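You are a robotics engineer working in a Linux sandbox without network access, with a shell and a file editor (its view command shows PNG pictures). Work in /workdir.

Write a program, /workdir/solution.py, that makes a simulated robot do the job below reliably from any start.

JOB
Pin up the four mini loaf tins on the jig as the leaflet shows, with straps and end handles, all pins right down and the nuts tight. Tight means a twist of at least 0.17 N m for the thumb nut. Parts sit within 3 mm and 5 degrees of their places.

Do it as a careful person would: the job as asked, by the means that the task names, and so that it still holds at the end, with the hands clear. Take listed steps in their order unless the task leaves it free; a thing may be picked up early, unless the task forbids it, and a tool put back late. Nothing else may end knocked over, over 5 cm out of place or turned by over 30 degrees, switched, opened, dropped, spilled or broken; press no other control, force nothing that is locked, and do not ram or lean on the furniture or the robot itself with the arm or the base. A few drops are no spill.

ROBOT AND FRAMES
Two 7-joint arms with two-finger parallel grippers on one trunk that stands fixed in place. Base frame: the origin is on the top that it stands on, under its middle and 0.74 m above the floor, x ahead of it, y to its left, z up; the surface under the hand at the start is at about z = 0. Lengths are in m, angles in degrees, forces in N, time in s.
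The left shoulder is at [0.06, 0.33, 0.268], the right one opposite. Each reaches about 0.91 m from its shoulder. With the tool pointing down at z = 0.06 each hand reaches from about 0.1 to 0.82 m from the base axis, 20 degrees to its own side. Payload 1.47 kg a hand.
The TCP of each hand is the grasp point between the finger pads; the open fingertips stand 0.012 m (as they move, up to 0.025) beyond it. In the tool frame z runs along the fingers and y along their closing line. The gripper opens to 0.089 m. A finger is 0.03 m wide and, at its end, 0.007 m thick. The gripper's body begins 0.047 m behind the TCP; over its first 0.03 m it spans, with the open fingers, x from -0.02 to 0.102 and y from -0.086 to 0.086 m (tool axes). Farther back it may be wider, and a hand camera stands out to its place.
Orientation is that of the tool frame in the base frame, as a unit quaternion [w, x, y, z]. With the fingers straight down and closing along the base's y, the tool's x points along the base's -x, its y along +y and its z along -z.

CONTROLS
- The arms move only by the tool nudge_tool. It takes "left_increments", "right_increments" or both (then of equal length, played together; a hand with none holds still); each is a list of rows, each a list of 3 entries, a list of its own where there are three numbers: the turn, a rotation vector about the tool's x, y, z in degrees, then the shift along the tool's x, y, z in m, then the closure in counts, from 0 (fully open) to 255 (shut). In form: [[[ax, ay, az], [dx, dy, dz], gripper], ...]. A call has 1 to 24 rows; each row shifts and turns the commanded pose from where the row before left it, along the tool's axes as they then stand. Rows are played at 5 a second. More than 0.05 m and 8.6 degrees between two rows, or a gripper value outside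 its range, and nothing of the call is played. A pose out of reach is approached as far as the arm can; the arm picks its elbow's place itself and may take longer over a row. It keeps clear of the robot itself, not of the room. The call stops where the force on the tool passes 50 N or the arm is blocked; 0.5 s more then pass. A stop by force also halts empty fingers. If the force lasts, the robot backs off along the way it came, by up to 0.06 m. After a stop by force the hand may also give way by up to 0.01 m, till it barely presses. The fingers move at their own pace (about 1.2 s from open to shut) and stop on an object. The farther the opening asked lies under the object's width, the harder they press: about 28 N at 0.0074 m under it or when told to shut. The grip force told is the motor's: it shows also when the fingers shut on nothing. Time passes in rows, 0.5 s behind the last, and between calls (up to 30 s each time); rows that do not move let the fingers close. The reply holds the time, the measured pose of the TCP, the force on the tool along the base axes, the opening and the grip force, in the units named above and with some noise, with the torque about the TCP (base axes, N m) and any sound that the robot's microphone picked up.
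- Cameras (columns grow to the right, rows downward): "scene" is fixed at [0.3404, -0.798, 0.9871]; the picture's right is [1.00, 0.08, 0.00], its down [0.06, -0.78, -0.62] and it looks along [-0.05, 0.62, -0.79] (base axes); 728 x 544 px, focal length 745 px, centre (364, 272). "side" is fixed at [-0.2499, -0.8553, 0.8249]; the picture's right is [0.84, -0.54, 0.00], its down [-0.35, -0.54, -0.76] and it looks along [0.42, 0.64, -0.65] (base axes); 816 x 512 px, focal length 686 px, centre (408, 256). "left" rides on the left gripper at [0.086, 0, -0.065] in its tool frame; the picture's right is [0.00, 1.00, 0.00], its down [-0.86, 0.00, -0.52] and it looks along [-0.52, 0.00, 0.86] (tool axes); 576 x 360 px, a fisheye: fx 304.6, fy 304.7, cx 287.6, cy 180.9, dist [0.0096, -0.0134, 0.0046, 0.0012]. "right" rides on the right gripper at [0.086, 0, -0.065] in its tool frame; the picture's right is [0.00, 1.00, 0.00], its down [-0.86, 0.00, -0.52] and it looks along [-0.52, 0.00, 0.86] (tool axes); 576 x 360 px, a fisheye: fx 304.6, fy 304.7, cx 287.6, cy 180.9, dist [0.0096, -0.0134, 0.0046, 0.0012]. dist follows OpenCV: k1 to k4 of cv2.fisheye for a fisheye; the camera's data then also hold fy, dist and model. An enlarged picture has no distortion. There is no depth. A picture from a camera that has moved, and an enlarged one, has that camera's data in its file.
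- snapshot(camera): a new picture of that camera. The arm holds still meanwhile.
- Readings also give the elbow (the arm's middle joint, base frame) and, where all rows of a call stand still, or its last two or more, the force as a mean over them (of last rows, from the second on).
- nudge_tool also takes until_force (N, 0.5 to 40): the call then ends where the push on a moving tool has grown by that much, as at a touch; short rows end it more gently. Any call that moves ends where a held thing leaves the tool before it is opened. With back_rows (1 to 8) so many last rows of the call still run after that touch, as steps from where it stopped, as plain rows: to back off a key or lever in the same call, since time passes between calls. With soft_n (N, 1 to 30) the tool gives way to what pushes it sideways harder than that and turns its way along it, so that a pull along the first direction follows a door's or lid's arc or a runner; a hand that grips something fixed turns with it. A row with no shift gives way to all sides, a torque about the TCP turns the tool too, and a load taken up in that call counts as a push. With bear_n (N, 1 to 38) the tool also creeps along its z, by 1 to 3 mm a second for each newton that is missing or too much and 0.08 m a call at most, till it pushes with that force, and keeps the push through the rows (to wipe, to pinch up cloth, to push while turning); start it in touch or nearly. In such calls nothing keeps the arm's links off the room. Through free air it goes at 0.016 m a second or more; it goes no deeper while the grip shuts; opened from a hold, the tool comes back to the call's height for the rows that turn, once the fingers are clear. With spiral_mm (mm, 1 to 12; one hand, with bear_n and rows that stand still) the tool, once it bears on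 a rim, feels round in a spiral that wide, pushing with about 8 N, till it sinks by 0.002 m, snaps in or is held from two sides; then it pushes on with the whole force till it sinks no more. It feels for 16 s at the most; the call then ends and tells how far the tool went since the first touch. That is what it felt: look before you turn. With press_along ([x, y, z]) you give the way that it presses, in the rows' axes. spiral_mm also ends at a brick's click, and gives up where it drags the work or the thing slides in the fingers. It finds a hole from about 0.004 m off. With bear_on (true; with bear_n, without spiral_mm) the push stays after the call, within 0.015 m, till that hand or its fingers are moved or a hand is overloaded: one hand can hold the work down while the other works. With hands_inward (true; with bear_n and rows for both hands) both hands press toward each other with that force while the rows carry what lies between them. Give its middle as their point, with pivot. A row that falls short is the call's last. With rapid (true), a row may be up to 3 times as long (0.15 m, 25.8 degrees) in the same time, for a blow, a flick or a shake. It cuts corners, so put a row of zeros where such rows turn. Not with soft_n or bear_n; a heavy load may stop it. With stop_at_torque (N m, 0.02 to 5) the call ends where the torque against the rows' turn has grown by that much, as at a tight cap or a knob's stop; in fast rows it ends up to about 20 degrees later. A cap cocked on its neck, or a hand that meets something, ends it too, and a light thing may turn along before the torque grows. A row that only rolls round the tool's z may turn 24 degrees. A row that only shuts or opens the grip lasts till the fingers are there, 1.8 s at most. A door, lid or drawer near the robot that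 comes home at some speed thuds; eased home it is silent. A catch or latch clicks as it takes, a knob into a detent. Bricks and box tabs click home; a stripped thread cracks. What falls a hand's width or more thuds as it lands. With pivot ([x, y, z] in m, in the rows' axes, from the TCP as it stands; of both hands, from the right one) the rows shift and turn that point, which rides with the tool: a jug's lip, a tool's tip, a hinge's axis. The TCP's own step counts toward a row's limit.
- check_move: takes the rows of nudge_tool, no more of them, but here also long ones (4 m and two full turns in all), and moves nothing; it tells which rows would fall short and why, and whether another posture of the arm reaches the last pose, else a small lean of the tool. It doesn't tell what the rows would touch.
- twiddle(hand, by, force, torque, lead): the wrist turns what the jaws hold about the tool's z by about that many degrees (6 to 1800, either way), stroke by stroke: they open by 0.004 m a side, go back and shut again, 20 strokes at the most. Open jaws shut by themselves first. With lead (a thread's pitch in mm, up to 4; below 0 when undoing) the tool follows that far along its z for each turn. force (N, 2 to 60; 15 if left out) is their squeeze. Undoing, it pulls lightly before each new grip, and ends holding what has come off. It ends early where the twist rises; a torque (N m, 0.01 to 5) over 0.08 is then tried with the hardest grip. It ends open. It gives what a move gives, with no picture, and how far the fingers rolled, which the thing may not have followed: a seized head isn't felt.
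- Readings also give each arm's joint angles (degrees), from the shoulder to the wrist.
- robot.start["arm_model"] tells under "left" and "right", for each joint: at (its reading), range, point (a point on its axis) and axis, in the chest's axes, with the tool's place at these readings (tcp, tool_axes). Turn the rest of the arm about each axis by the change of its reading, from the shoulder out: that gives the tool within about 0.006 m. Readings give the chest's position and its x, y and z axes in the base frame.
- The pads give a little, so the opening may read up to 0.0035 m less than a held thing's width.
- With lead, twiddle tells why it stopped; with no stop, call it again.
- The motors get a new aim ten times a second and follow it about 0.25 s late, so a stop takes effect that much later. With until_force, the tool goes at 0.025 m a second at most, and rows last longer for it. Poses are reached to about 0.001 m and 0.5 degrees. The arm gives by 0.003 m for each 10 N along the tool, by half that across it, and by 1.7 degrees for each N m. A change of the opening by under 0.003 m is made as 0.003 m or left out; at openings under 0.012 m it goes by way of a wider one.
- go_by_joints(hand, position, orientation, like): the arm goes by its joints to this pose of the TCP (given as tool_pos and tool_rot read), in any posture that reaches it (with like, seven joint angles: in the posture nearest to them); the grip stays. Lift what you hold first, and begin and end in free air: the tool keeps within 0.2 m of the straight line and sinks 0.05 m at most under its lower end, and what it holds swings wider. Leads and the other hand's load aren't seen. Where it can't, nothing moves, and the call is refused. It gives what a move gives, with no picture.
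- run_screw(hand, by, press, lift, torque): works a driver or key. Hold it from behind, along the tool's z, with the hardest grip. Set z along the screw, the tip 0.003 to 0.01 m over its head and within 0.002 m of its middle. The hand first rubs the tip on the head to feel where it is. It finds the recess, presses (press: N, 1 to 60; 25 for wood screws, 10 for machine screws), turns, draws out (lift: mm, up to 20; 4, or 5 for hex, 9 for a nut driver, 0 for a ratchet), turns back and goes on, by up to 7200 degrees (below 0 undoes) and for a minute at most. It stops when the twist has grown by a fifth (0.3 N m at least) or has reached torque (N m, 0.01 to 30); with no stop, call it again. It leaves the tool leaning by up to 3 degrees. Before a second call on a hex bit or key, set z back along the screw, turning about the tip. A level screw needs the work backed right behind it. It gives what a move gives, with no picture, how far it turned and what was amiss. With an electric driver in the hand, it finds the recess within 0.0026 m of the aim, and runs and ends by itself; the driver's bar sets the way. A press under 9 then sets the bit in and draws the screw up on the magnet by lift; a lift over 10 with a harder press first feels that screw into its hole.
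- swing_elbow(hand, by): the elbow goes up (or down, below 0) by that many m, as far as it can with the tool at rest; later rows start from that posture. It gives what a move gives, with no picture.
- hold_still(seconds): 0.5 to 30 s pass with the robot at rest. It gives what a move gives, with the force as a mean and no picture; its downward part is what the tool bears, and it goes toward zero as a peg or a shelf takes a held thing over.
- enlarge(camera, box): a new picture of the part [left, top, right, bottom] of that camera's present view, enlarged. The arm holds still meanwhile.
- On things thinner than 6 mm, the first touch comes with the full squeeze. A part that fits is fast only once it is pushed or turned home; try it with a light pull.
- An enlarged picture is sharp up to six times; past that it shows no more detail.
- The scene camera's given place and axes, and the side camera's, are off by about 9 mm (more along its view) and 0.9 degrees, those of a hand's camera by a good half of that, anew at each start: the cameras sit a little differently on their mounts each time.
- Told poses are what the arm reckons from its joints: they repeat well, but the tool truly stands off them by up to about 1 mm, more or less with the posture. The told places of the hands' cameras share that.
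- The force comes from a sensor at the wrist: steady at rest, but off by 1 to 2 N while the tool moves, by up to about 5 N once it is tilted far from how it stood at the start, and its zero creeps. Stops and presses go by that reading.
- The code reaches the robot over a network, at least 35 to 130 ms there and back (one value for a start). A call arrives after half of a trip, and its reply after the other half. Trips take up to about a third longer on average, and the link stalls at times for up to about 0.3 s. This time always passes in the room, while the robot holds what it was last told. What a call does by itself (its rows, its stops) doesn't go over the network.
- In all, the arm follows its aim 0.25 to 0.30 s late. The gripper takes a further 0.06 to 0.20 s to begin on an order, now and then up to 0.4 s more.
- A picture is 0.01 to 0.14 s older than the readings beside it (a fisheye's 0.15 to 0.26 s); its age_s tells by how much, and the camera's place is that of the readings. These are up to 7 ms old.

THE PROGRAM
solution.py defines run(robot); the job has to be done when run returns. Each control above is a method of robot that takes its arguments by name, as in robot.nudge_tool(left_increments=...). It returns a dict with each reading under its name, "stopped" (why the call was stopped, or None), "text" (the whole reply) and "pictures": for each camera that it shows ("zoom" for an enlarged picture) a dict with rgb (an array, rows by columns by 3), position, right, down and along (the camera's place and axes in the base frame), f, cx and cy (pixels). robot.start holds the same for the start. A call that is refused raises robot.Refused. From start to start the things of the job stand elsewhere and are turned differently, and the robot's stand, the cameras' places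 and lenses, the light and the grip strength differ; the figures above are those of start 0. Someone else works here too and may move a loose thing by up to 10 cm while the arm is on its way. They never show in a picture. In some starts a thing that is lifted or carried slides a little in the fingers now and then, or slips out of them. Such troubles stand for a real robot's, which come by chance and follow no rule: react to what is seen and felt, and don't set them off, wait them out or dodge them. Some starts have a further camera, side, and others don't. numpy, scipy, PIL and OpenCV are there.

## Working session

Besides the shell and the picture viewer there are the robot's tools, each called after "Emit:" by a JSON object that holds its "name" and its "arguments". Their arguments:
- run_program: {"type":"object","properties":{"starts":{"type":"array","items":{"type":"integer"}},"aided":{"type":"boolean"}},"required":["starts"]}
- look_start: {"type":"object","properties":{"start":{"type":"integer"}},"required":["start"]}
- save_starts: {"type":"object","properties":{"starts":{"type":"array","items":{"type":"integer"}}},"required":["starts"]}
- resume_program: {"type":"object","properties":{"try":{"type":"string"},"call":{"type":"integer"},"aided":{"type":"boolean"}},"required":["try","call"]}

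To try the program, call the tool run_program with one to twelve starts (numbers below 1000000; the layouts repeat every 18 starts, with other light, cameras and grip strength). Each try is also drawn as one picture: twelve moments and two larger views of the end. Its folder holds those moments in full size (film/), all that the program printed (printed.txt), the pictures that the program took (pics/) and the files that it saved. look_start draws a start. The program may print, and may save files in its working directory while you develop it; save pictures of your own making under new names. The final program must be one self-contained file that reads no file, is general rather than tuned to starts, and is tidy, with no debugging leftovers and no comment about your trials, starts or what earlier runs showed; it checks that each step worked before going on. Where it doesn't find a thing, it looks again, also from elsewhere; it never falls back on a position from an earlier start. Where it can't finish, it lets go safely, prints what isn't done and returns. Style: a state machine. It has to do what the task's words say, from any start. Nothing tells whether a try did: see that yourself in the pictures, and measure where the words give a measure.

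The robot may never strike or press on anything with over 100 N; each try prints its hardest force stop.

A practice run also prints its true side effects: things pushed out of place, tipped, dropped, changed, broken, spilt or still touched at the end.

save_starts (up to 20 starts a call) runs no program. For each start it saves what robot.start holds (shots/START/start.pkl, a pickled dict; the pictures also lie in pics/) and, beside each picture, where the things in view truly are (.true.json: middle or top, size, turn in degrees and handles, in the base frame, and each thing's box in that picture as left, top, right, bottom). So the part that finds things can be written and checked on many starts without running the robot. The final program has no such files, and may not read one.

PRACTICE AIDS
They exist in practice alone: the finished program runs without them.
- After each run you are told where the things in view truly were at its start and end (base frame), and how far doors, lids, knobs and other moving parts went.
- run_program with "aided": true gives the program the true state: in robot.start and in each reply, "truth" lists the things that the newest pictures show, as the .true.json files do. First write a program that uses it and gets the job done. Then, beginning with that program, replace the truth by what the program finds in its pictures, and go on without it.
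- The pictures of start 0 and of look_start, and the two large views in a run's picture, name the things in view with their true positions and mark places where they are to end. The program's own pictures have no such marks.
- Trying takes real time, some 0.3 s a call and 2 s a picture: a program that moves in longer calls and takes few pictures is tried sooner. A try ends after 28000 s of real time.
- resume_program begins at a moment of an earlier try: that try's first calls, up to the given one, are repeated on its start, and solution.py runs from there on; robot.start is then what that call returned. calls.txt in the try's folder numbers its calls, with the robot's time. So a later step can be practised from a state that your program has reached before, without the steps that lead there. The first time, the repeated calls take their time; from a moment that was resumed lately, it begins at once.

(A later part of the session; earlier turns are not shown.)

```bash
cd /workdir && cat src/60_job.py
```

```text
# ---------------------------------------------------------------------------
# The job, as a state machine: each state is a method that returns the next.
# ---------------------------------------------------------------------------

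# Calibration views: turn from the arm's heading, tilt, height, place along the jig.
CALIBRATION_VIEWS = [(130, 0, 0.14, 0), (45, 0, 0.13, 0.08), (-45, 0, 0.14, -0.08),
                     (-130, 0, 0.13, 0), (-90, 25, 0.16, 0.06), (-30, 0, 0.19, -0.05)]
# Places on the bench, from the jig, that a search looks at.
LOOKOUTS = [(0.03, 0.32), (-0.16, 0.2), (-0.15, 0.42), (0.14, 0.42), (0.14, 0), (-0.14, -0.03),
            (-0.04, -0.3), (0.15, -0.3), (-0.18, -0.24), (0.03, -0.46)]
MOST_SETBACKS = 8


@dataclass
class Errand:
    """One way to bring a part to its seat."""
    cost: float
    part: np.ndarray
    grip: np.ndarray        # the tool's pose in the part's frame
    seats: list             # equivalent poses of the seat, the handiest first


class Job:
    def __init__(self, robot):
        self.robot = robot
        self.hands = [Hand(robot, side) for side in ("left", "right")]
        self.hand = None
        self.bench = Bench()
        self.steps = list(STEPS)
        self.setbacks = []
        self.kind = self.errand = self.seat = self.held = self.lookouts = None

    def run(self):
        state = self.find_jig
        while state:
            try:
                state = state()
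            except (Setback, self.robot.Refused) as trouble:
                self.setbacks.append(str(trouble))
                state = self.recover if len(self.setbacks) < MOST_SETBACKS else self.give_up

    # -- getting about -------------------------------------------------------

    def park(self, hand):
        """Takes a hand up and out of the other's way."""
        if hand.side == "left":
            goal = fingers_down((*(hand.shoulder + (0.32, -0.03)), 0.6), 0)
        else:
            goal = fingers_down((*(hand.shoulder + (0.25, -0.24)), 0.42), -45)
        hand.raise_elbow()
        hand.move(at_height(hand.aim, max(hand.aim[2, 3], 0.3)), goal)

    def use(self, hand):
        if hand is not self.hand:
            self.hand = self.hands[1 - self.hands.index(hand)]
            self.park(self.hand)
            self.hand = hand
        if hand.jig is not None:
            self.bench.jig = hand.jig
        hand.raise_elbow()

    def able_hands(self):
        return [hand for hand in self.hands if hand.jig is not None]

    def travel(self, goal):
        """Goes to a pose over the top of things, if there is a way."""
        hand, opening = self.hand, self.hand.read("width")
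        stops = self.bench.route(hand, hand.aim, goal, opening)
        if not self.bench.passable(hand, stops, opening):
            return False
        hand.move(*stops, settle=2)
        return True

    def look_at(self, target, distance, skip=0):
        """A wide picture of a place on the bench, or None if no hand gets there."""
        choices = {hand: viewpoints(hand, target, distance) for hand in self.able_hands()}
        for hand in sorted(choices, key=lambda h: choices[h][0][0] + 0.5 * (h is not self.hand)):
            self.use(hand)
            hand.open_to(OPEN)
            for _, tool in choices[hand][skip:skip + 8]:
                if self.bench.clearance(hand_balls(tool, OPEN)) > 0.02 and self.travel(tool):
                    return hand.snapshot()
        return None

    def look_for(self, place, reach):
        """The present kind of part near a pose, in a close picture: (pose, likeness)."""
        points = apply(place, self.kind.outline[:, :3])
        view = self.hand.look(np.vstack([points + (x, y, 0) for x in (-reach, reach) for y in (-reach, reach)]))
        return pin_down(view, self.kind, place, reach, self.hand.read("width"))

    # -- states: getting ready -----------------------------------------------

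    def find_jig(self):
        self.use(self.hands[0])
        hand = self.hand
        start = min(self.robot.start["left_tool_pos"][1], 0.45)
        views = [(start, 0), (start - 0.15, -30), (start, 40), (start - 0.3, 0)]
        for y, facing in np.roll(views, -len(self.setbacks), 0):
            hand.move(fingers_down((0.4, y, 0.36), facing, 12), settle=1)
            jig, match = spot_jig(hand.snapshot())
            if match > 0.5:
                self.bench.jig = jig
                return self.calibrate
        raise Setback("the jig was not found")

    def calibrate(self):
        """Each hand that works at the jig learns its camera's mount from the formers' holes."""
        for hand in self.hands:
            if hand.jig is None and hand.radius(self.bench.jig) < 0.55:
                self.use(hand)
                self.calibrate_hand(hand)
        if not self.able_hands():
            raise Setback("the jig is out of reach")
        return self.next_step

    def calibrate_hand(self, hand):
        jig, shots, misfit = self.bench.jig, [], None
        way_round = 1 if hand.twist_now() > 0 else -1
        for turn, tilt, height, y in CALIBRATION_VIEWS:
            axes = fingers_down((0, 0, 0), hand.heading(jig) + way_round * turn, tilt)
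            if self.travel(pose(apply(jig, (0, y, FORMER_TOP)) - apply(axes, (0, 0, height - FORMER_TOP))) @ axes):
                view = hand.look(apply(jig, FORMER_HOLES), 30)
                sightings = sight_former_holes(view, jig, 0.024 if len(shots) < 2 else 0.008)
                if len(sightings) >= 3:
                    shots.append((view, sightings))
                    hand.mount, jig, misfit = solve_mount(shots, at_height(jig, 0))
        if len(shots) < 4 or misfit > 0.0007:
            hand.mount = CAMERA_MOUNT
            raise Setback(f"the {hand.side} camera did not make out the formers' holes")
        hand.jig = self.bench.jig = jig

    # -- states: fetching a part ---------------------------------------------

    def next_step(self):
        if not self.steps:
            return self.retreat
        self.kind = self.steps[0][0]
        self.setbacks, self.errand, self.held = [], None, None
        self.begin_search()
        return self.approach if self.bench.loose[self.kind] else self.search

    def begin_search(self):
        order = sorted(LOOKOUTS, key=lambda place: np.linalg.norm(np.subtract(place, self.kind.supply)))
        self.lookouts = [(place, skip) for skip in (0, 3) for place in order]

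    def search(self):
        """Looks from one place after another until a part is seen."""
        kind = self.kind
        if not self.lookouts:
            self.setbacks.append(f"no {kind.name} was found within reach")
            return self.give_up
        place, skip = self.lookouts.pop(0)
        view = self.look_at(apply(self.bench.jig, (*place, 0.02)), 0.34 if kind.period else 0.23, skip)
        if view is not None:
            self.bench.note(kind, spot(view, kind, kind.rest, OPEN))
        return self.approach if self.bench.loose[kind] else self.search

    def errands(self, hand):
        """The ways in which a hand might fetch one of the known parts, the best first."""
        kind, bench, found = self.kind, self.bench, []
        seats = [hand.jig @ self.steps[0][1] @ flat(0, 0, 0, yaw) for yaw in range(0, 360, kind.period or 45)]
        for effort, grip in kind.grips:
            puts = [(strain(hand, seat @ grip), hand.twist(seat @ grip), seat) for seat in seats
                    if bench.clearance(hand_balls(seat @ grip, kind.opening)) > 0.004]
            for part in bench.loose[kind]:
                pick = part @ grip
                body = hand_balls(pick, kind.opening)
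                room = min(bench.clearance(body),
                           bench.elbow_room(np.vstack([body, finger_balls(pick, kind.opening)]), part))
                ends = sorted(((cost + abs(twist - hand.twist(pick)) / 400, seat) for cost, twist, seat in puts
                               if kind is not STRAP or abs(wrap(yaw_of(seat) - yaw_of(part))) <= 90),
                              key=lambda end: end[0])
                if ends and room > 0.001:
                    cost = effort + strain(hand, pick) + ends[0][0] + 100 * max(0.012 - room, 0)
                    found.append(Errand(cost, part, grip, [seat for _, seat in ends[:3]]))
        return sorted(found, key=lambda errand: errand.cost)

    def way_out(self, pick):
        """Stops that lift a part: straight up at first, then back along the fingers."""
        clear = 0.022 if self.kind is PIN else 0.008
        return [shifted(pick, z=clear), shifted(pick, z=clear) @ pose((0, 0, clear - self.kind.hover))]

    def approach(self):
        """Goes to where the fingers point at a part that can be taken to the seat."""
        kind, bench = self.kind, self.bench
        choices = {hand: errands for hand in self.able_hands() if (errands := self.errands(hand))}
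        for hand in sorted(choices, key=lambda h: choices[h][0].cost + 0.4 * (h is not self.hand)):
            if choices[hand][0].cost > 6:
                continue
            self.use(hand)
            for errand in choices[hand][:40]:
                pick = errand.part @ errand.grip
                way_in = bench.route(hand, hand.aim, pick @ pose((0, 0, -kind.hover)), kind.opening)
                if not bench.passable(hand, way_in + [pick], kind.opening):
                    continue
                hand.closure = hand.counts(kind.opening)
                hand.move(*way_in, settle=2)
                lift = self.way_out(pick)
                for seat in errand.seats:
                    onward = bench.route(hand, lift[-1], seat @ errand.grip, kind.opening)
                    if bench.passable(hand, [pick, *lift, *onward], kind.opening):
                        self.errand, self.seat = errand, seat
                        return self.examine
        if kind is TIN:
            return self.drag
        bench.loose[kind] = []
        return self.search

    def examine(self):
        """A last look at the part, which may have been moved."""
        kind, bench, errand = self.kind, self.bench, self.errand
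        found, score = self.look_for(errand.part, 0.01)
        if score < 0.6:
            bench.forget(kind, errand.part)
            bench.note(kind, spot(self.hand.snapshot(), kind, errand.part[2, 3], kind.opening))
            self.begin_search()
            raise Setback(f"the {kind.name} was no longer where it had been seen")
        if not kind.period:
            found = flat(*found[:3, 3], yaw_of(errand.part))
        moved = gap(found, errand.part) > 0.005 or abs(wrap(yaw_of(found) - yaw_of(errand.part))) > 3
        bench.forget(kind, errand.part)
        bench.note(kind, [found])
        errand.part = found
        self.hand.move(found @ errand.grip @ pose((0, 0, -(kind.hover if moved else 0.6 * kind.hover))),
                       settle=2 * moved)
        return self.examine if moved else self.grasp

    def grasp(self):
        kind, hand, errand = self.kind, self.hand, self.errand
        pick = errand.part @ errand.grip
        if hand.feel(pick, 5, 0.005) > 0.002:
            raise Setback(f"the fingers met something on the way to the {kind.name}")
        hand.shut()
        if not hand.holds(kind.width):
            raise Setback(f"the fingers did not close on the {kind.name}")
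        self.bench.forget(kind, errand.part)
        self.held = inverse(hand.measured()) @ errand.part
        hand.move(*self.way_out(pick), step=0.012)
        return self.carry

    def drag(self):
        raise Setback("no tin can be gripped where it lies")

    # -- states: setting it in -----------------------------------------------

    def tool_for(self, seat, above=0.0):
        return shifted(seat, z=above) @ inverse(self.held)

    def carry(self):
        kind, hand = self.kind, self.hand
        over = self.tool_for(self.seat, kind.depth + 0.008)
        hand.move(*self.bench.route(hand, hand.aim, over, kind.width), step=0.03, settle=2)
        return self.align

    def align(self):
        """Measures the part in the fingers and brings it exactly over its seat."""
        kind, hand = self.kind, self.hand
        for _ in range(3):
            if not hand.holds(kind.width):
                raise Setback(f"the {kind.name} slipped out")
            expected = hand.measured() @ self.held
            points = apply(expected, (kind.outline if kind.held_outline is None else kind.held_outline)[:, :3])
            view = hand.look(np.vstack([points, self.seat[:3, 3]]), 25)
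            found, score = in_grip(view, kind, expected, hand.read("width"))
            if score < 0.5:
                raise Setback(f"the {kind.name} was not made out between the fingers")
            if not kind.period:
                found = found @ flat(0, 0, 0, -yaw_of(inverse(expected) @ found))
            self.held = inverse(view.tool) @ found
            if kind.socket:
                self.seat = sight_socket(view, kind, self.seat)
            over = self.tool_for(self.seat, kind.depth + 0.008)
            small = np.linalg.norm((over - hand.aim)[:3, 3]) < 0.004
            hand.move(over, step=0.01, settle=0 if small else 2)
            if small:
                break
        return self.insert

    def insert(self):
        kind, hand = self.kind, self.hand
        home = self.tool_for(self.seat)

        def shortfall():
            return hand.measured()[2, 3] - home[2, 3]

        hand.move(shifted(home, z=kind.depth + 0.004), step=0.01)
        hand.feel(shifted(home, z=-0.002), 4, 0.0025)
        if shortfall() > 0.004:
            hand.spiral(12 if kind is PIN else 8)
        if shortfall() > 0.004 or not hand.holds(kind.width):
            raise Setback(f"the {kind.name} did not go onto its seat")
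        hand.open_to(kind.width + 0.013)
        self.held = None
        return self.tighten if kind is NUT else self.check

    def tighten(self):
        """Runs the nut down with the fingers upright over the stud."""
        hand = self.hand
        height = self.seat[2, 3] + 0.044
        for _ in range(7):
            hand.move(fingers_down((*self.seat[:2, 3], height), yaw_of(hand.aim)), step=0.01)
            if hand.twiddle(NUT_TORQUE):
                return self.check
            height = max(hand.aim[2, 3], self.seat[2, 3] + 0.045 - NUT_TRAVEL)
        raise Setback("the thumb nut did not get tight")

    def check(self):
        """Looks whether the part sits in its place, and feels whether pins and nuts are down."""
        kind, hand = self.kind, self.hand
        seat = shifted(self.seat, z=-NUT_TRAVEL * (kind is NUT))
        hand.move(shifted(hand.aim, z=kind.hover), step=0.02, settle=2)
        found, score = self.look_for(seat, 0.005)
        if score < 0.35 or gap(found, seat) > 0.003:
            raise Setback(f"the {kind.name} was not seen in its place")
        if kind.socket and abs(self.touch_top(seat)) > 0.0015:
            raise Setback(f"the {kind.name} is not right down")
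        self.steps.pop(0)
        return self.next_step

    def touch_top(self, seat):
        """Presses on a seated part with shut fingers; returns how far it stands proud."""
        hand = self.hand
        hand.closure = hand.counts(0.004)
        top = fingers_down((*seat[:2, 3], seat[2, 3] + self.kind.top + fingertip_reach(0.004)), yaw_of(hand.aim))
        hand.move(shifted(top, z=0.02), settle=3)
        hand.move(shifted(top, z=0.007), step=0.01)
        hand.feel(shifted(top, z=-0.005), 6, 0.002)
        proud = hand.measured()[2, 3] - top[2, 3]
        hand.move(shifted(top, z=0.02), step=0.01)
        return proud

    # -- states: trouble and the end -----------------------------------------

    def back_off(self):
        hand = self.hand
        hand.adopt()
        if hand.aim[2, 3] < 0.15:
            hand.move(hand.aim @ pose((0, 0, -0.04)), step=0.015)

    def recover(self):
        if self.kind is None:
            self.back_off()
            return self.find_jig
        hand = self.hand
        if self.held is not None and hand.holds(self.kind.width):
            hand.move(shifted(hand.aim, z=0.015), step=0.01)
            return self.carry
        self.held = None
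        hand.open_to(self.kind.opening)
        self.back_off()
        return self.approach if self.bench.loose[self.kind] else self.search

    def give_up(self):
        left = Counter(kind.name for kind, _ in self.steps)
        print(f"Stopped because {self.setbacks[-1]}. Not done:",
              ", ".join(f"{count} x {name}" for name, count in left.items()))
        return self.retreat

    def retreat(self):
        try:
            self.back_off()
            self.hand.open_to(OPEN)
            self.park(self.hand)
        except (Setback, self.robot.Refused) as trouble:
            print(f"The hand is not parked: {trouble}.")
        return None


def run(robot):
    Job(robot).run()
```

```bash
cd /workdir && cat src/10_geometry.py src/20_view.py src/25_arm.py src/30_hand.py
```

```text
from collections import Counter
from dataclasses import dataclass

import cv2
import numpy as np
from scipy.optimize import least_squares
from scipy.spatial.transform import Rotation

# ---------------------------------------------------------------------------
# Geometry.  A pose is a 4x4 matrix; lengths are in metres, angles in degrees.
# ---------------------------------------------------------------------------


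def wrap(angle, period=360.0):
    return (angle + period / 2) % period - period / 2


def pose(position=(0, 0, 0), turn=(0, 0, 0)):
    """A pose from a position and a rotation vector."""
    result = np.eye(4)
    result[:3, :3] = Rotation.from_rotvec(turn, degrees=True).as_matrix()
    result[:3, 3] = position
    return result


def flat(x, y, z=0.0, yaw=0.0):
    return pose((x, y, z), (0, 0, yaw))


def shifted(start, x=0.0, y=0.0, z=0.0):
    """The pose moved along the base's axes."""
    return pose((x, y, z)) @ start


def at_height(start, z):
    return shifted(start, z=z - start[2, 3])


def inverse(matrix):
    return np.linalg.inv(matrix)


def apply(matrix, points):
    return np.asarray(points, float) @ matrix[:3, :3].T + matrix[:3, 3]


def turn_of(matrix):
    return Rotation.from_matrix(matrix[:3, :3]).as_rotvec(degrees=True)


def bearing(vector):
    return np.degrees(np.arctan2(vector[1], vector[0]))


def yaw_of(matrix):
    """Heading of a pose's x axis, read off its (nearly level) y axis."""
    return bearing(matrix[:3, 1]) - 90 * np.sign(matrix[2, 2])


def lean_of(matrix):
    """Angle between a pose's z axis and the vertical line."""
    return np.degrees(np.arccos(min(1.0, abs(matrix[2, 2]))))


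def gap(a, b):
    """Level distance between two poses."""
    return np.linalg.norm(a[:2, 3] - b[:2, 3])


def fingers_down(position, facing, tilt=0.0):
    """A tool pose with the camera towards `facing`, raised by `tilt`."""
    return flat(*position, facing) @ pose(turn=(0, -tilt, 0)) @ pose(turn=(180, 0, 0))


def fingertip_reach(opening):
    """How far the fingertips stand beyond the TCP."""
    return np.interp(opening, [0, 0.015, 0.03, 0.045, 0.06, 0.075, 0.089],
                     [0.0245, 0.0254, 0.0252, 0.0238, 0.0212, 0.0175, 0.0125])


class Setback(Exception):
    """A step did not work; the state machine decides how to go on."""


# ---------------------------------------------------------------------------
# Pictures and outline fitting
# ---------------------------------------------------------------------------

CAMERA_MOUNT = (pose((0.086, 0, -0.0648), (0, -31.13, 0)) @ pose(turn=(0, 0, 90)))


def colour_channels(rgb):
    """Log brightness, log red/green and log green/blue."""
    r, g, b = np.moveaxis(np.log(rgb.astype(np.float32) + 14), -1, 0)
    return np.stack([(r + g + b) / 3, r - g, g - b], -1)


def edge_field(channels, blur, floor):
    """Edge directions as doubled-angle vectors whose length saturates at 1."""
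    smooth = cv2.GaussianBlur(channels * np.float32([1, 1.5, 1.5]), (0, 0), blur)
    dx = cv2.Sobel(smooth, cv2.CV_32F, 1, 0) / 8
    dy = cv2.Sobel(smooth, cv2.CV_32F, 0, 1) / 8
    xx, yy, xy = (dx * dx).sum(-1), (dy * dy).sum(-1), (dx * dy).sum(-1)
    return np.stack([xx - yy, 2 * xy], -1) / (xx + yy + floor ** 2)[..., None]


def lookup(image, pixels):
    """Bilinear samples of an image at pixels of any leading shape."""
    flat_pixels = pixels.reshape(-1, 2).astype(np.float32)
    count = len(flat_pixels)
    rows = np.zeros((-(-count // 2048) * 2048, 2), np.float32)
    rows[:count] = flat_pixels
    values = cv2.remap(image, rows.reshape(-1, 2048, 2), None, cv2.INTER_LINEAR,
                       borderMode=cv2.BORDER_REPLICATE)
    return values.reshape(len(rows), -1)[:count].reshape(*pixels.shape[:-1], -1)


def project(lens, points):
    """Pixels of points that are given in the camera's own frame."""
    x, y, z = np.moveaxis(points, -1, 0)
    if lens.get("model") == "fisheye":
        radius = np.maximum(np.hypot(x, y), 1e-9)
        angle = np.arctan2(radius, z)
        scale = angle * np.polyval([*lens["dist"][::-1], 1], np.minimum(angle, 1.3) ** 2) / radius
    else:
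        scale = 1 / np.maximum(z, 1e-4)
    return np.stack([lens["f"] * x * scale + lens["cx"],
                     lens.get("fy", lens["f"]) * y * scale + lens["cy"]], -1)


class View:
    """A hand camera's picture with the tool's pose at that moment."""

    def __init__(self, picture, tool, mount):
        self.lens = picture
        self.tool = tool
        self.camera = tool @ mount
        self.channels = colour_channels(picture["rgb"])
        self._fields = {}

    @property
    def eye(self):
        return self.camera[:3, 3]

    def pixels(self, points):
        return project(self.lens, (points - self.eye) @ self.camera[:3, :3])

    def shows(self, pixels, margin=2):
        rows, columns = self.channels.shape[:2]
        return ((pixels >= margin) & (pixels <= [columns - 1 - margin, rows - 1 - margin])).all(-1)

    def pixel_size(self, point):
        return np.linalg.norm(point - self.eye) / self.lens["f"]

    def colours(self, points):
        return lookup(self.channels, self.pixels(points))

    def field(self, blur):
        if blur not in self._fields:
            self._fields[blur] = edge_field(self.channels, blur, 0.022 / blur)
        return self._fields[blur]

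    def plan(self, frame, half_x, half_y, step):
        """The picture redrawn on a pose's xy plane: colours, points, coverage."""
        x, y = np.meshgrid(np.arange(-half_x, half_x + step / 2, step),
                           np.arange(-half_y, half_y + step / 2, step))
        points = apply(frame, np.stack([x, y, np.zeros_like(x)], -1))
        pixels = self.pixels(points)
        return lookup(self.channels, pixels), points, self.shows(pixels)


def circle(x, y, z, radius, count=24, weight=1.0, start=0.0, sweep=360.0):
    """Outline samples: rows of point (3), tangent (3) and weight."""
    a = np.radians(start + sweep * (np.arange(count) + 0.5) / count)
    one = np.ones(count)
    return np.stack([x + radius * np.cos(a), y + radius * np.sin(a), z * one,
                     -np.sin(a), np.cos(a), 0 * one, weight * one], -1)


def line(first, last, count=12, weight=0.3):
    first, last = np.array(first, float), np.array(last, float)
    points = first + np.linspace(0, 1, count)[:, None] * (last - first)
    tangent = (last - first) / np.linalg.norm(last - first)
    return np.hstack([points, np.tile([*tangent, weight], (count, 1))])


def trace(view, outline, places):
    """Pixels and unit normals of an outline at one pose or a stack of them."""
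    axes = np.swapaxes(places[..., :3, :3], -1, -2)
    points = outline[:, :3] @ axes + places[..., None, :3, 3]
    pixels = view.pixels(points)
    along = view.pixels(points + 1e-4 * outline[:, 3:6] @ axes) - pixels
    along /= np.linalg.norm(along, axis=-1, keepdims=True) + 1e-12
    return pixels, along[..., ::-1] * [1, -1]


def support(view, outline, places, blur=1.2):
    """How well the picture's edges follow an outline, from about 0 to 1."""
    pixels, normals = trace(view, outline, places)
    nx, ny = normals[..., 0], normals[..., 1]
    field = lookup(view.field(blur), pixels)
    agreement = field[..., 0] * (nx * nx - ny * ny) + field[..., 1] * 2 * nx * ny
    seen = view.shows(pixels)
    return (np.maximum(agreement, -0.3) * seen).sum(-1) / np.maximum(seen.sum(-1), 0.5 * len(outline))


def nearest_edges(view, pixels, normals, reach):
    """Offsets along the normals to the best edge within reach, and its strength."""
    steps = np.arange(-np.ceil(reach) - 2, np.ceil(reach) + 2.1, 0.5)
    across = pixels[:, None] + steps[:, None] * normals[:, None]
    along = normals[:, None, ::-1] * [1, -1]
    profile = sum(lookup(view.channels, across + k * along) for k in (-1, 0, 1)) / 3
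    slope = np.linalg.norm((profile[:, 4:] - profile[:, :-4]) * [1, 1.5, 1.5], axis=-1)
    steps = steps[2:-2]
    peaks = (slope[:, 1:-1] >= slope[:, :-2]) & (slope[:, 1:-1] >= slope[:, 2:])
    strength = slope[:, 1:-1] ** 2 / (slope[:, 1:-1] ** 2 + 0.1 ** 2)
    merit = peaks * strength * np.exp(-0.5 * (steps[1:-1] / reach) ** 2)
    best = merit.argmax(1)
    rows = np.arange(len(pixels))
    before, top, after = (slope[rows, best + k] for k in range(3))
    fine = np.clip(0.5 * (before - after) / (before - 2 * top + after - 1e-9), -0.5, 0.5)
    return steps[best + 1] + 0.5 * fine, merit[rows, best] * view.shows(pixels)


def fit(view, outline, place, spread, reach, prior=None):
    """Refines a pose until the outline lies on the picture's edges.

    spread: how far the pose may be from `prior` (three lengths, three angles,
    in its own axes).  reach: how far from the outline edges are sought.
    """
    prior = place if prior is None else prior
    spread = np.maximum(spread, 1e-7)
    relative = inverse(prior) @ place
    state = np.r_[relative[:3, 3], turn_of(relative)] / spread

    def placed(values):
        return prior @ pose(values[:3] * spread[:3], values[3:] * spread[3:])

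    reach = max(reach / view.pixel_size(apply(place, outline[:, :3].mean(0))), 1.5)
    for _ in range(7):
        pixels, normals = trace(view, outline, placed(state))
        offsets, strength = nearest_edges(view, pixels, normals, reach)
        slopes = np.stack([((view.pixels(apply(placed(state + 1e-3 * unit), outline[:, :3])) - pixels)
                            * normals).sum(-1) / 1e-3 for unit in np.eye(6)], -1)
        change = np.zeros(6)
        for _ in range(4):
            misfit = (offsets - slopes @ change) / (0.4 * reach)
            weights = outline[:, 6] * strength / (1 + misfit ** 2)
            change = np.linalg.solve(slopes.T * weights @ slopes + np.eye(6),
                                     slopes.T * weights @ offsets - state)
        state = state + change
        reach = max(0.65 * reach, 1.5)
    return placed(state)


def shifts(reach, step):
    """A square grid of level shifts, as poses."""
    steps = np.arange(-reach, reach + step / 2, step)
    grid = np.tile(np.eye(4), (len(steps) ** 2, 1, 1))
    grid[:, 0, 3], grid[:, 1, 3] = (a.ravel() for a in np.meshgrid(steps, steps))
    return grid


def locate(view, outline, place, reach, turn=0.0):
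    """Finds an outline near an expected pose in its plane: (pose, support)."""
    size = view.pixel_size(apply(place, outline[:, :3].mean(0)))
    step = max(size, reach / 20)
    tries = place @ shifts(reach, step)
    best = tries[support(view, outline, tries, 1.2 if step < 1.6 * size else 2.4).argmax()]
    found = fit(view, outline, best, (0.003, 0.003, 0, 0, 0, turn), max(1.5 * step, 0.0005))
    return found, support(view, outline, found)


def peaks(response, least, window):
    """Rows and columns of a map's local maxima, the strongest first."""
    tops = (response >= cv2.dilate(response, np.ones((window, window)))) & (response > least)
    rows, columns = np.nonzero(tops)
    order = np.argsort(-response[rows, columns])
    return list(zip(rows[order], columns[order]))


# ---------------------------------------------------------------------------
# Where an arm's links go
# ---------------------------------------------------------------------------


class Arm:
    def __init__(self, start, side):
        model = start["arm_model"][side]
        chest = np.array(start["chest position"])
        self.zero = np.array(model["at"])
        self.limits = np.array(model["range"])
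        self.points = np.array(model["point"]) + chest
        self.axes = np.array(model["axis"])
        self.tool = pose(model["tcp"] + chest)
        self.tool[:3, :3] = np.transpose(model["tool_axes"])

    def forward(self, angles):
        """A point on each joint's axis, the axes, and the tool's pose."""
        turns = Rotation.from_rotvec(self.axes * (angles - self.zero)[:, None], degrees=True)
        chain, points, axes = np.eye(4), [], []
        for turn, point, axis in zip(turns.as_matrix(), self.points, self.axes):
            points.append(apply(chain, point))
            axes.append(chain[:3, :3] @ axis)
            link = np.eye(4)
            link[:3, :3], link[:3, 3] = turn, point - turn @ point
            chain = chain @ link
        return np.array(points), np.array(axes), chain @ self.tool

    def follow(self, angles, tools):
        """The postures along tool poses; the arm moves its joints as little as it can."""
        angles, postures = np.array(angles), []
        for goal in tools:
            for _ in range(2):
                points, axes, tool = self.forward(angles)
                slopes = np.vstack([np.cross(axes, tool[:3, 3] - points).T, axes.T])
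                error = np.r_[goal[:3, 3] - tool[:3, 3], np.radians(turn_of(goal @ inverse(tool)))]
                angles = angles + np.degrees(
                    slopes.T @ np.linalg.solve(slopes @ slopes.T + 1e-4 * np.eye(6), error))
            postures.append(angles)
        return np.array(postures)

    def balls(self, angles):
        """Balls (x, y, z, radius) round the forearm, which bulges outward."""
        points, axes, _ = self.forward(angles)
        elbow, wrist, out = points[3], points[5], axes[3] * np.sign(points[0, 1])
        return np.array([(*elbow + 0.095 * out, 0.048), (*elbow - 0.02 * out, 0.06),
                         (*wrist + 0.27 * axes[4] * np.sign(axes[4] @ (elbow - wrist)) + 0.08 * out, 0.048),
                         (*wrist + 0.065 * axes[5] * np.sign(points[0, 1]), 0.042), (*wrist, 0.075)])


# ---------------------------------------------------------------------------
# One arm with its gripper and camera
# ---------------------------------------------------------------------------

OPEN = 0.089
WRIST = (0, 0, -0.25)


class Hand:
    def __init__(self, robot, side):
        self.robot = robot
        self.side = side
        self.reading = robot.start
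        self.lens = robot.start["pictures"][side]
        self.arm = Arm(robot.start, side)
        self.shoulder = self.arm.points[0, :2]
        self.mount = CAMERA_MOUNT
        self.jig = None
        self.closure = self.counts(self.read("width"))
        self.aim = self.measured()
        self.samples = 1

    # -- readings ------------------------------------------------------------

    def read(self, name):
        return self.reading[f"{self.side}_{name}"]

    def measured(self):
        w, x, y, z = self.read("tool_rot")
        return pose(self.read("tool_pos"), Rotation.from_quat([x, y, z, w]).as_rotvec(degrees=True))

    def radius(self, place):
        return np.linalg.norm(place[:2, 3] - self.shoulder)

    def heading(self, place):
        return bearing(place[:2, 3] - self.shoulder)

    def twist(self, tool):
        """Roughly the last joint's angle that a tool pose needs."""
        return wrap(yaw_of(tool) - self.heading(tool))

    def twist_now(self):
        joint = self.read("joint angles")[6] * (1 if self.side == "left" else -1)
        return joint + wrap(self.twist(self.aim) - joint)

    # -- paths ---------------------------------------------------------------

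    def path(self, stops, step, turn_step, start=None):
        """Poses through the stops, in steps of at most these sizes."""
        poses = []
        start, twist = (self.aim, self.twist_now()) if start is None else (start, self.twist(start))
        for goal in stops:
            turn = wrap(yaw_of(goal) - yaw_of(start))
            swing = wrap(self.heading(goal) - self.heading(start))
            if abs(twist + turn - swing) > 180 and abs(turn) + abs(swing) > 25:
                turn -= 360 * np.sign(twist + turn - swing)
            twist += turn - swing
            poses += self.leg(start, goal, turn, step, turn_step)
            start = goal
        return poses or [start]

    def leg(self, start, goal, turn, step, turn_step):
        """The wrist goes straight, but round the arm's own foot."""
        axes = pose(turn=turn_of(start))
        lean = turn_of(inverse(flat(0, 0, 0, turn) @ axes) @ goal)
        first, last = (apply(end, WRIST)[:2] - self.shoulder for end in (start, goal))
        least = min(np.linalg.norm(first), np.linalg.norm(last), 0.27)

        def between(share):
            tool = flat(0, 0, 0, share * turn) @ axes @ pose(turn=share * lean)
            wrist = first + share * (last - first)
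            wrist *= max(1, least / np.linalg.norm(wrist))
            return shifted(tool, *(self.shoulder + wrist - apply(tool, WRIST)[:2]),
                           start[2, 3] + share * (goal[2, 3] - start[2, 3]))

        track = np.array([between(share)[:3, 3] for share in np.linspace(0, 1, 9)])
        length = 8 * np.linalg.norm(np.diff(track, axis=0), axis=1).max()
        count = int(np.ceil(max(length / step, (abs(turn) + np.linalg.norm(lean)) / turn_step) - 1e-6))
        return [between((k + 1) / count) for k in range(count)]

    def rows(self, poses):
        steps = [inverse(a) @ b for a, b in zip([self.aim] + poses, poses)]
        return [[turn_of(s).tolist(), s[:3, 3].tolist(), self.closure] for s in steps]

    def reaches(self, stops):
        """Asks the robot whether the arm gets through these poses."""
        for coarseness in (1, 1.5, 2.2):
            poses = self.path(stops, 0.12 * coarseness, 50 * coarseness)
            if len(poses) <= 24:
                try:
                    reply = self.robot.check_move(**{f"{self.side}_increments": self.rows(poses)})
                except self.robot.Refused:
                    return False
                return "fall short" not in reply["text"]
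        return False

    # -- moves ---------------------------------------------------------------

    def play(self, poses, **options):
        """Plays poses as rows and keeps track of the commanded pose; returns
        why the robot stopped, or None."""
        for first in range(0, len(poses), 24):
            batch, start = poses[first:first + 24], self.aim
            self.reading = self.robot.nudge_tool(
                **{f"{self.side}_increments": self.rows(batch)}, **options)
            stopped, measured = self.reading["stopped"], self.measured()
            way = batch[-1][:3, 3] - start[:3, 3]
            if stopped and "row's line" in stopped and np.linalg.norm(way[:2]) < 0.003:
                share = np.clip((measured[2, 3] - start[2, 3]) / (way[2] + 1e-9), 0, 1)
                self.aim = at_height(batch[min(int(share * len(batch)), len(batch) - 1)], measured[2, 3])
            elif stopped or "bear_n" in options or "soft_n" in options:
                self.adopt()
            else:
                self.aim = batch[-1]
            if stopped:
                return stopped
        return None

    def adopt(self):
        self.aim, self.samples = self.measured(), 1

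    def move(self, *stops, step=0.04, settle=0):
        """A move through free air."""
        poses = self.path(stops, step, 8.0)
        stopped = self.play(poses + poses[-1:] * settle)
        error = inverse(self.aim) @ self.measured()
        if stopped or np.linalg.norm(error[:3, 3]) > 0.004 or np.linalg.norm(turn_of(error)) > 2:
            self.adopt()
            raise Setback(f"the {self.side} arm did not get there ({stopped or 'out of reach'})")
        # The joints move in small steps; averaging finds the commanded pose.
        self.samples = min(self.samples + 1, 5)
        self.aim = self.aim @ pose(error[:3, 3] / self.samples, turn_of(error) / self.samples)

    def raise_elbow(self):
        """Brings the elbow back over the line from the shoulder to the wrist."""
        points = self.arm.forward(np.array(self.read("joint angles")))[0]
        line_of_arm = points[5, :2] - self.shoulder
        across = np.array([-line_of_arm[1], line_of_arm[0]]) / np.linalg.norm(line_of_arm)
        if abs((points[3, :2] - self.shoulder) @ across) > 0.04:
            try:
                self.reading = self.robot.swing_elbow(hand=self.side, by=0.2)
            except self.robot.Refused:
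                pass

    def feel(self, goal, force, step=0.003):
        """Moves straight until a touch; returns how far short of the goal it ended."""
        self.play(self.path([goal], step, 2.0), until_force=force)
        return np.linalg.norm(goal[:3, 3] - self.aim[:3, 3])

    def spiral(self, force):
        """Bears down and feels round until the held part sinks in."""
        self.play([self.aim] * 2, bear_n=force, spiral_mm=3.5, press_along=(-self.aim[2, :3]).tolist())

    def twiddle(self, torque):
        """Turns a nut on, stroke by stroke; returns whether it got tight."""
        self.reading = self.robot.twiddle(hand=self.side, by=1800, lead=1.0, torque=torque, force=15)
        self.closure = self.counts(self.read("width"))
        self.adopt()
        return "rose to the torque" in (self.reading["stopped"] or "")

    # -- fingers -------------------------------------------------------------

    @staticmethod
    def counts(opening):
        return int(np.clip(round((0.0892 - opening) / 0.000352), 0, 255))

    def open_to(self, opening):
        if self.closure != self.counts(opening):
            self.closure = self.counts(opening)
            self.play([self.aim])

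    def shut(self):
        self.closure = 255
        self.play([self.aim])

    def holds(self, width):
        return self.closure == 255 and abs(self.read("width") - width) < min(0.6 * width, 0.002 + 0.05 * width)

    # -- camera --------------------------------------------------------------

    def view_of(self, picture):
        axes = np.eye(4)
        axes[:3, :3] = np.stack([picture["right"], picture["down"], picture["along"]], -1)
        tool = pose(self.read("tool_pos"), turn_of(axes @ inverse(CAMERA_MOUNT)))
        return View(picture, tool, self.mount)

    def snapshot(self):
        return self.view_of(self.robot.snapshot(camera=self.side)["pictures"][self.side])

    def look(self, points, margin=12):
        """An enlarged picture that takes in the given points."""
        pixels = project(self.lens, apply(inverse(self.measured() @ self.mount), points))
        size = np.array(self.lens["rgb"].shape[1::-1])
        low, high = np.clip(pixels.min(0) - margin, 0, size), np.clip(pixels.max(0) + margin, 0, size)
        side = np.minimum(max(*(high - low), 100), size)
        corner = np.clip((low + high - side) / 2, 0, size - side)
        box = [int(v) for v in (*corner, *(corner + side))]
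        return self.view_of(self.robot.enlarge(camera=self.side, box=box)["pictures"]["zoom"])
```

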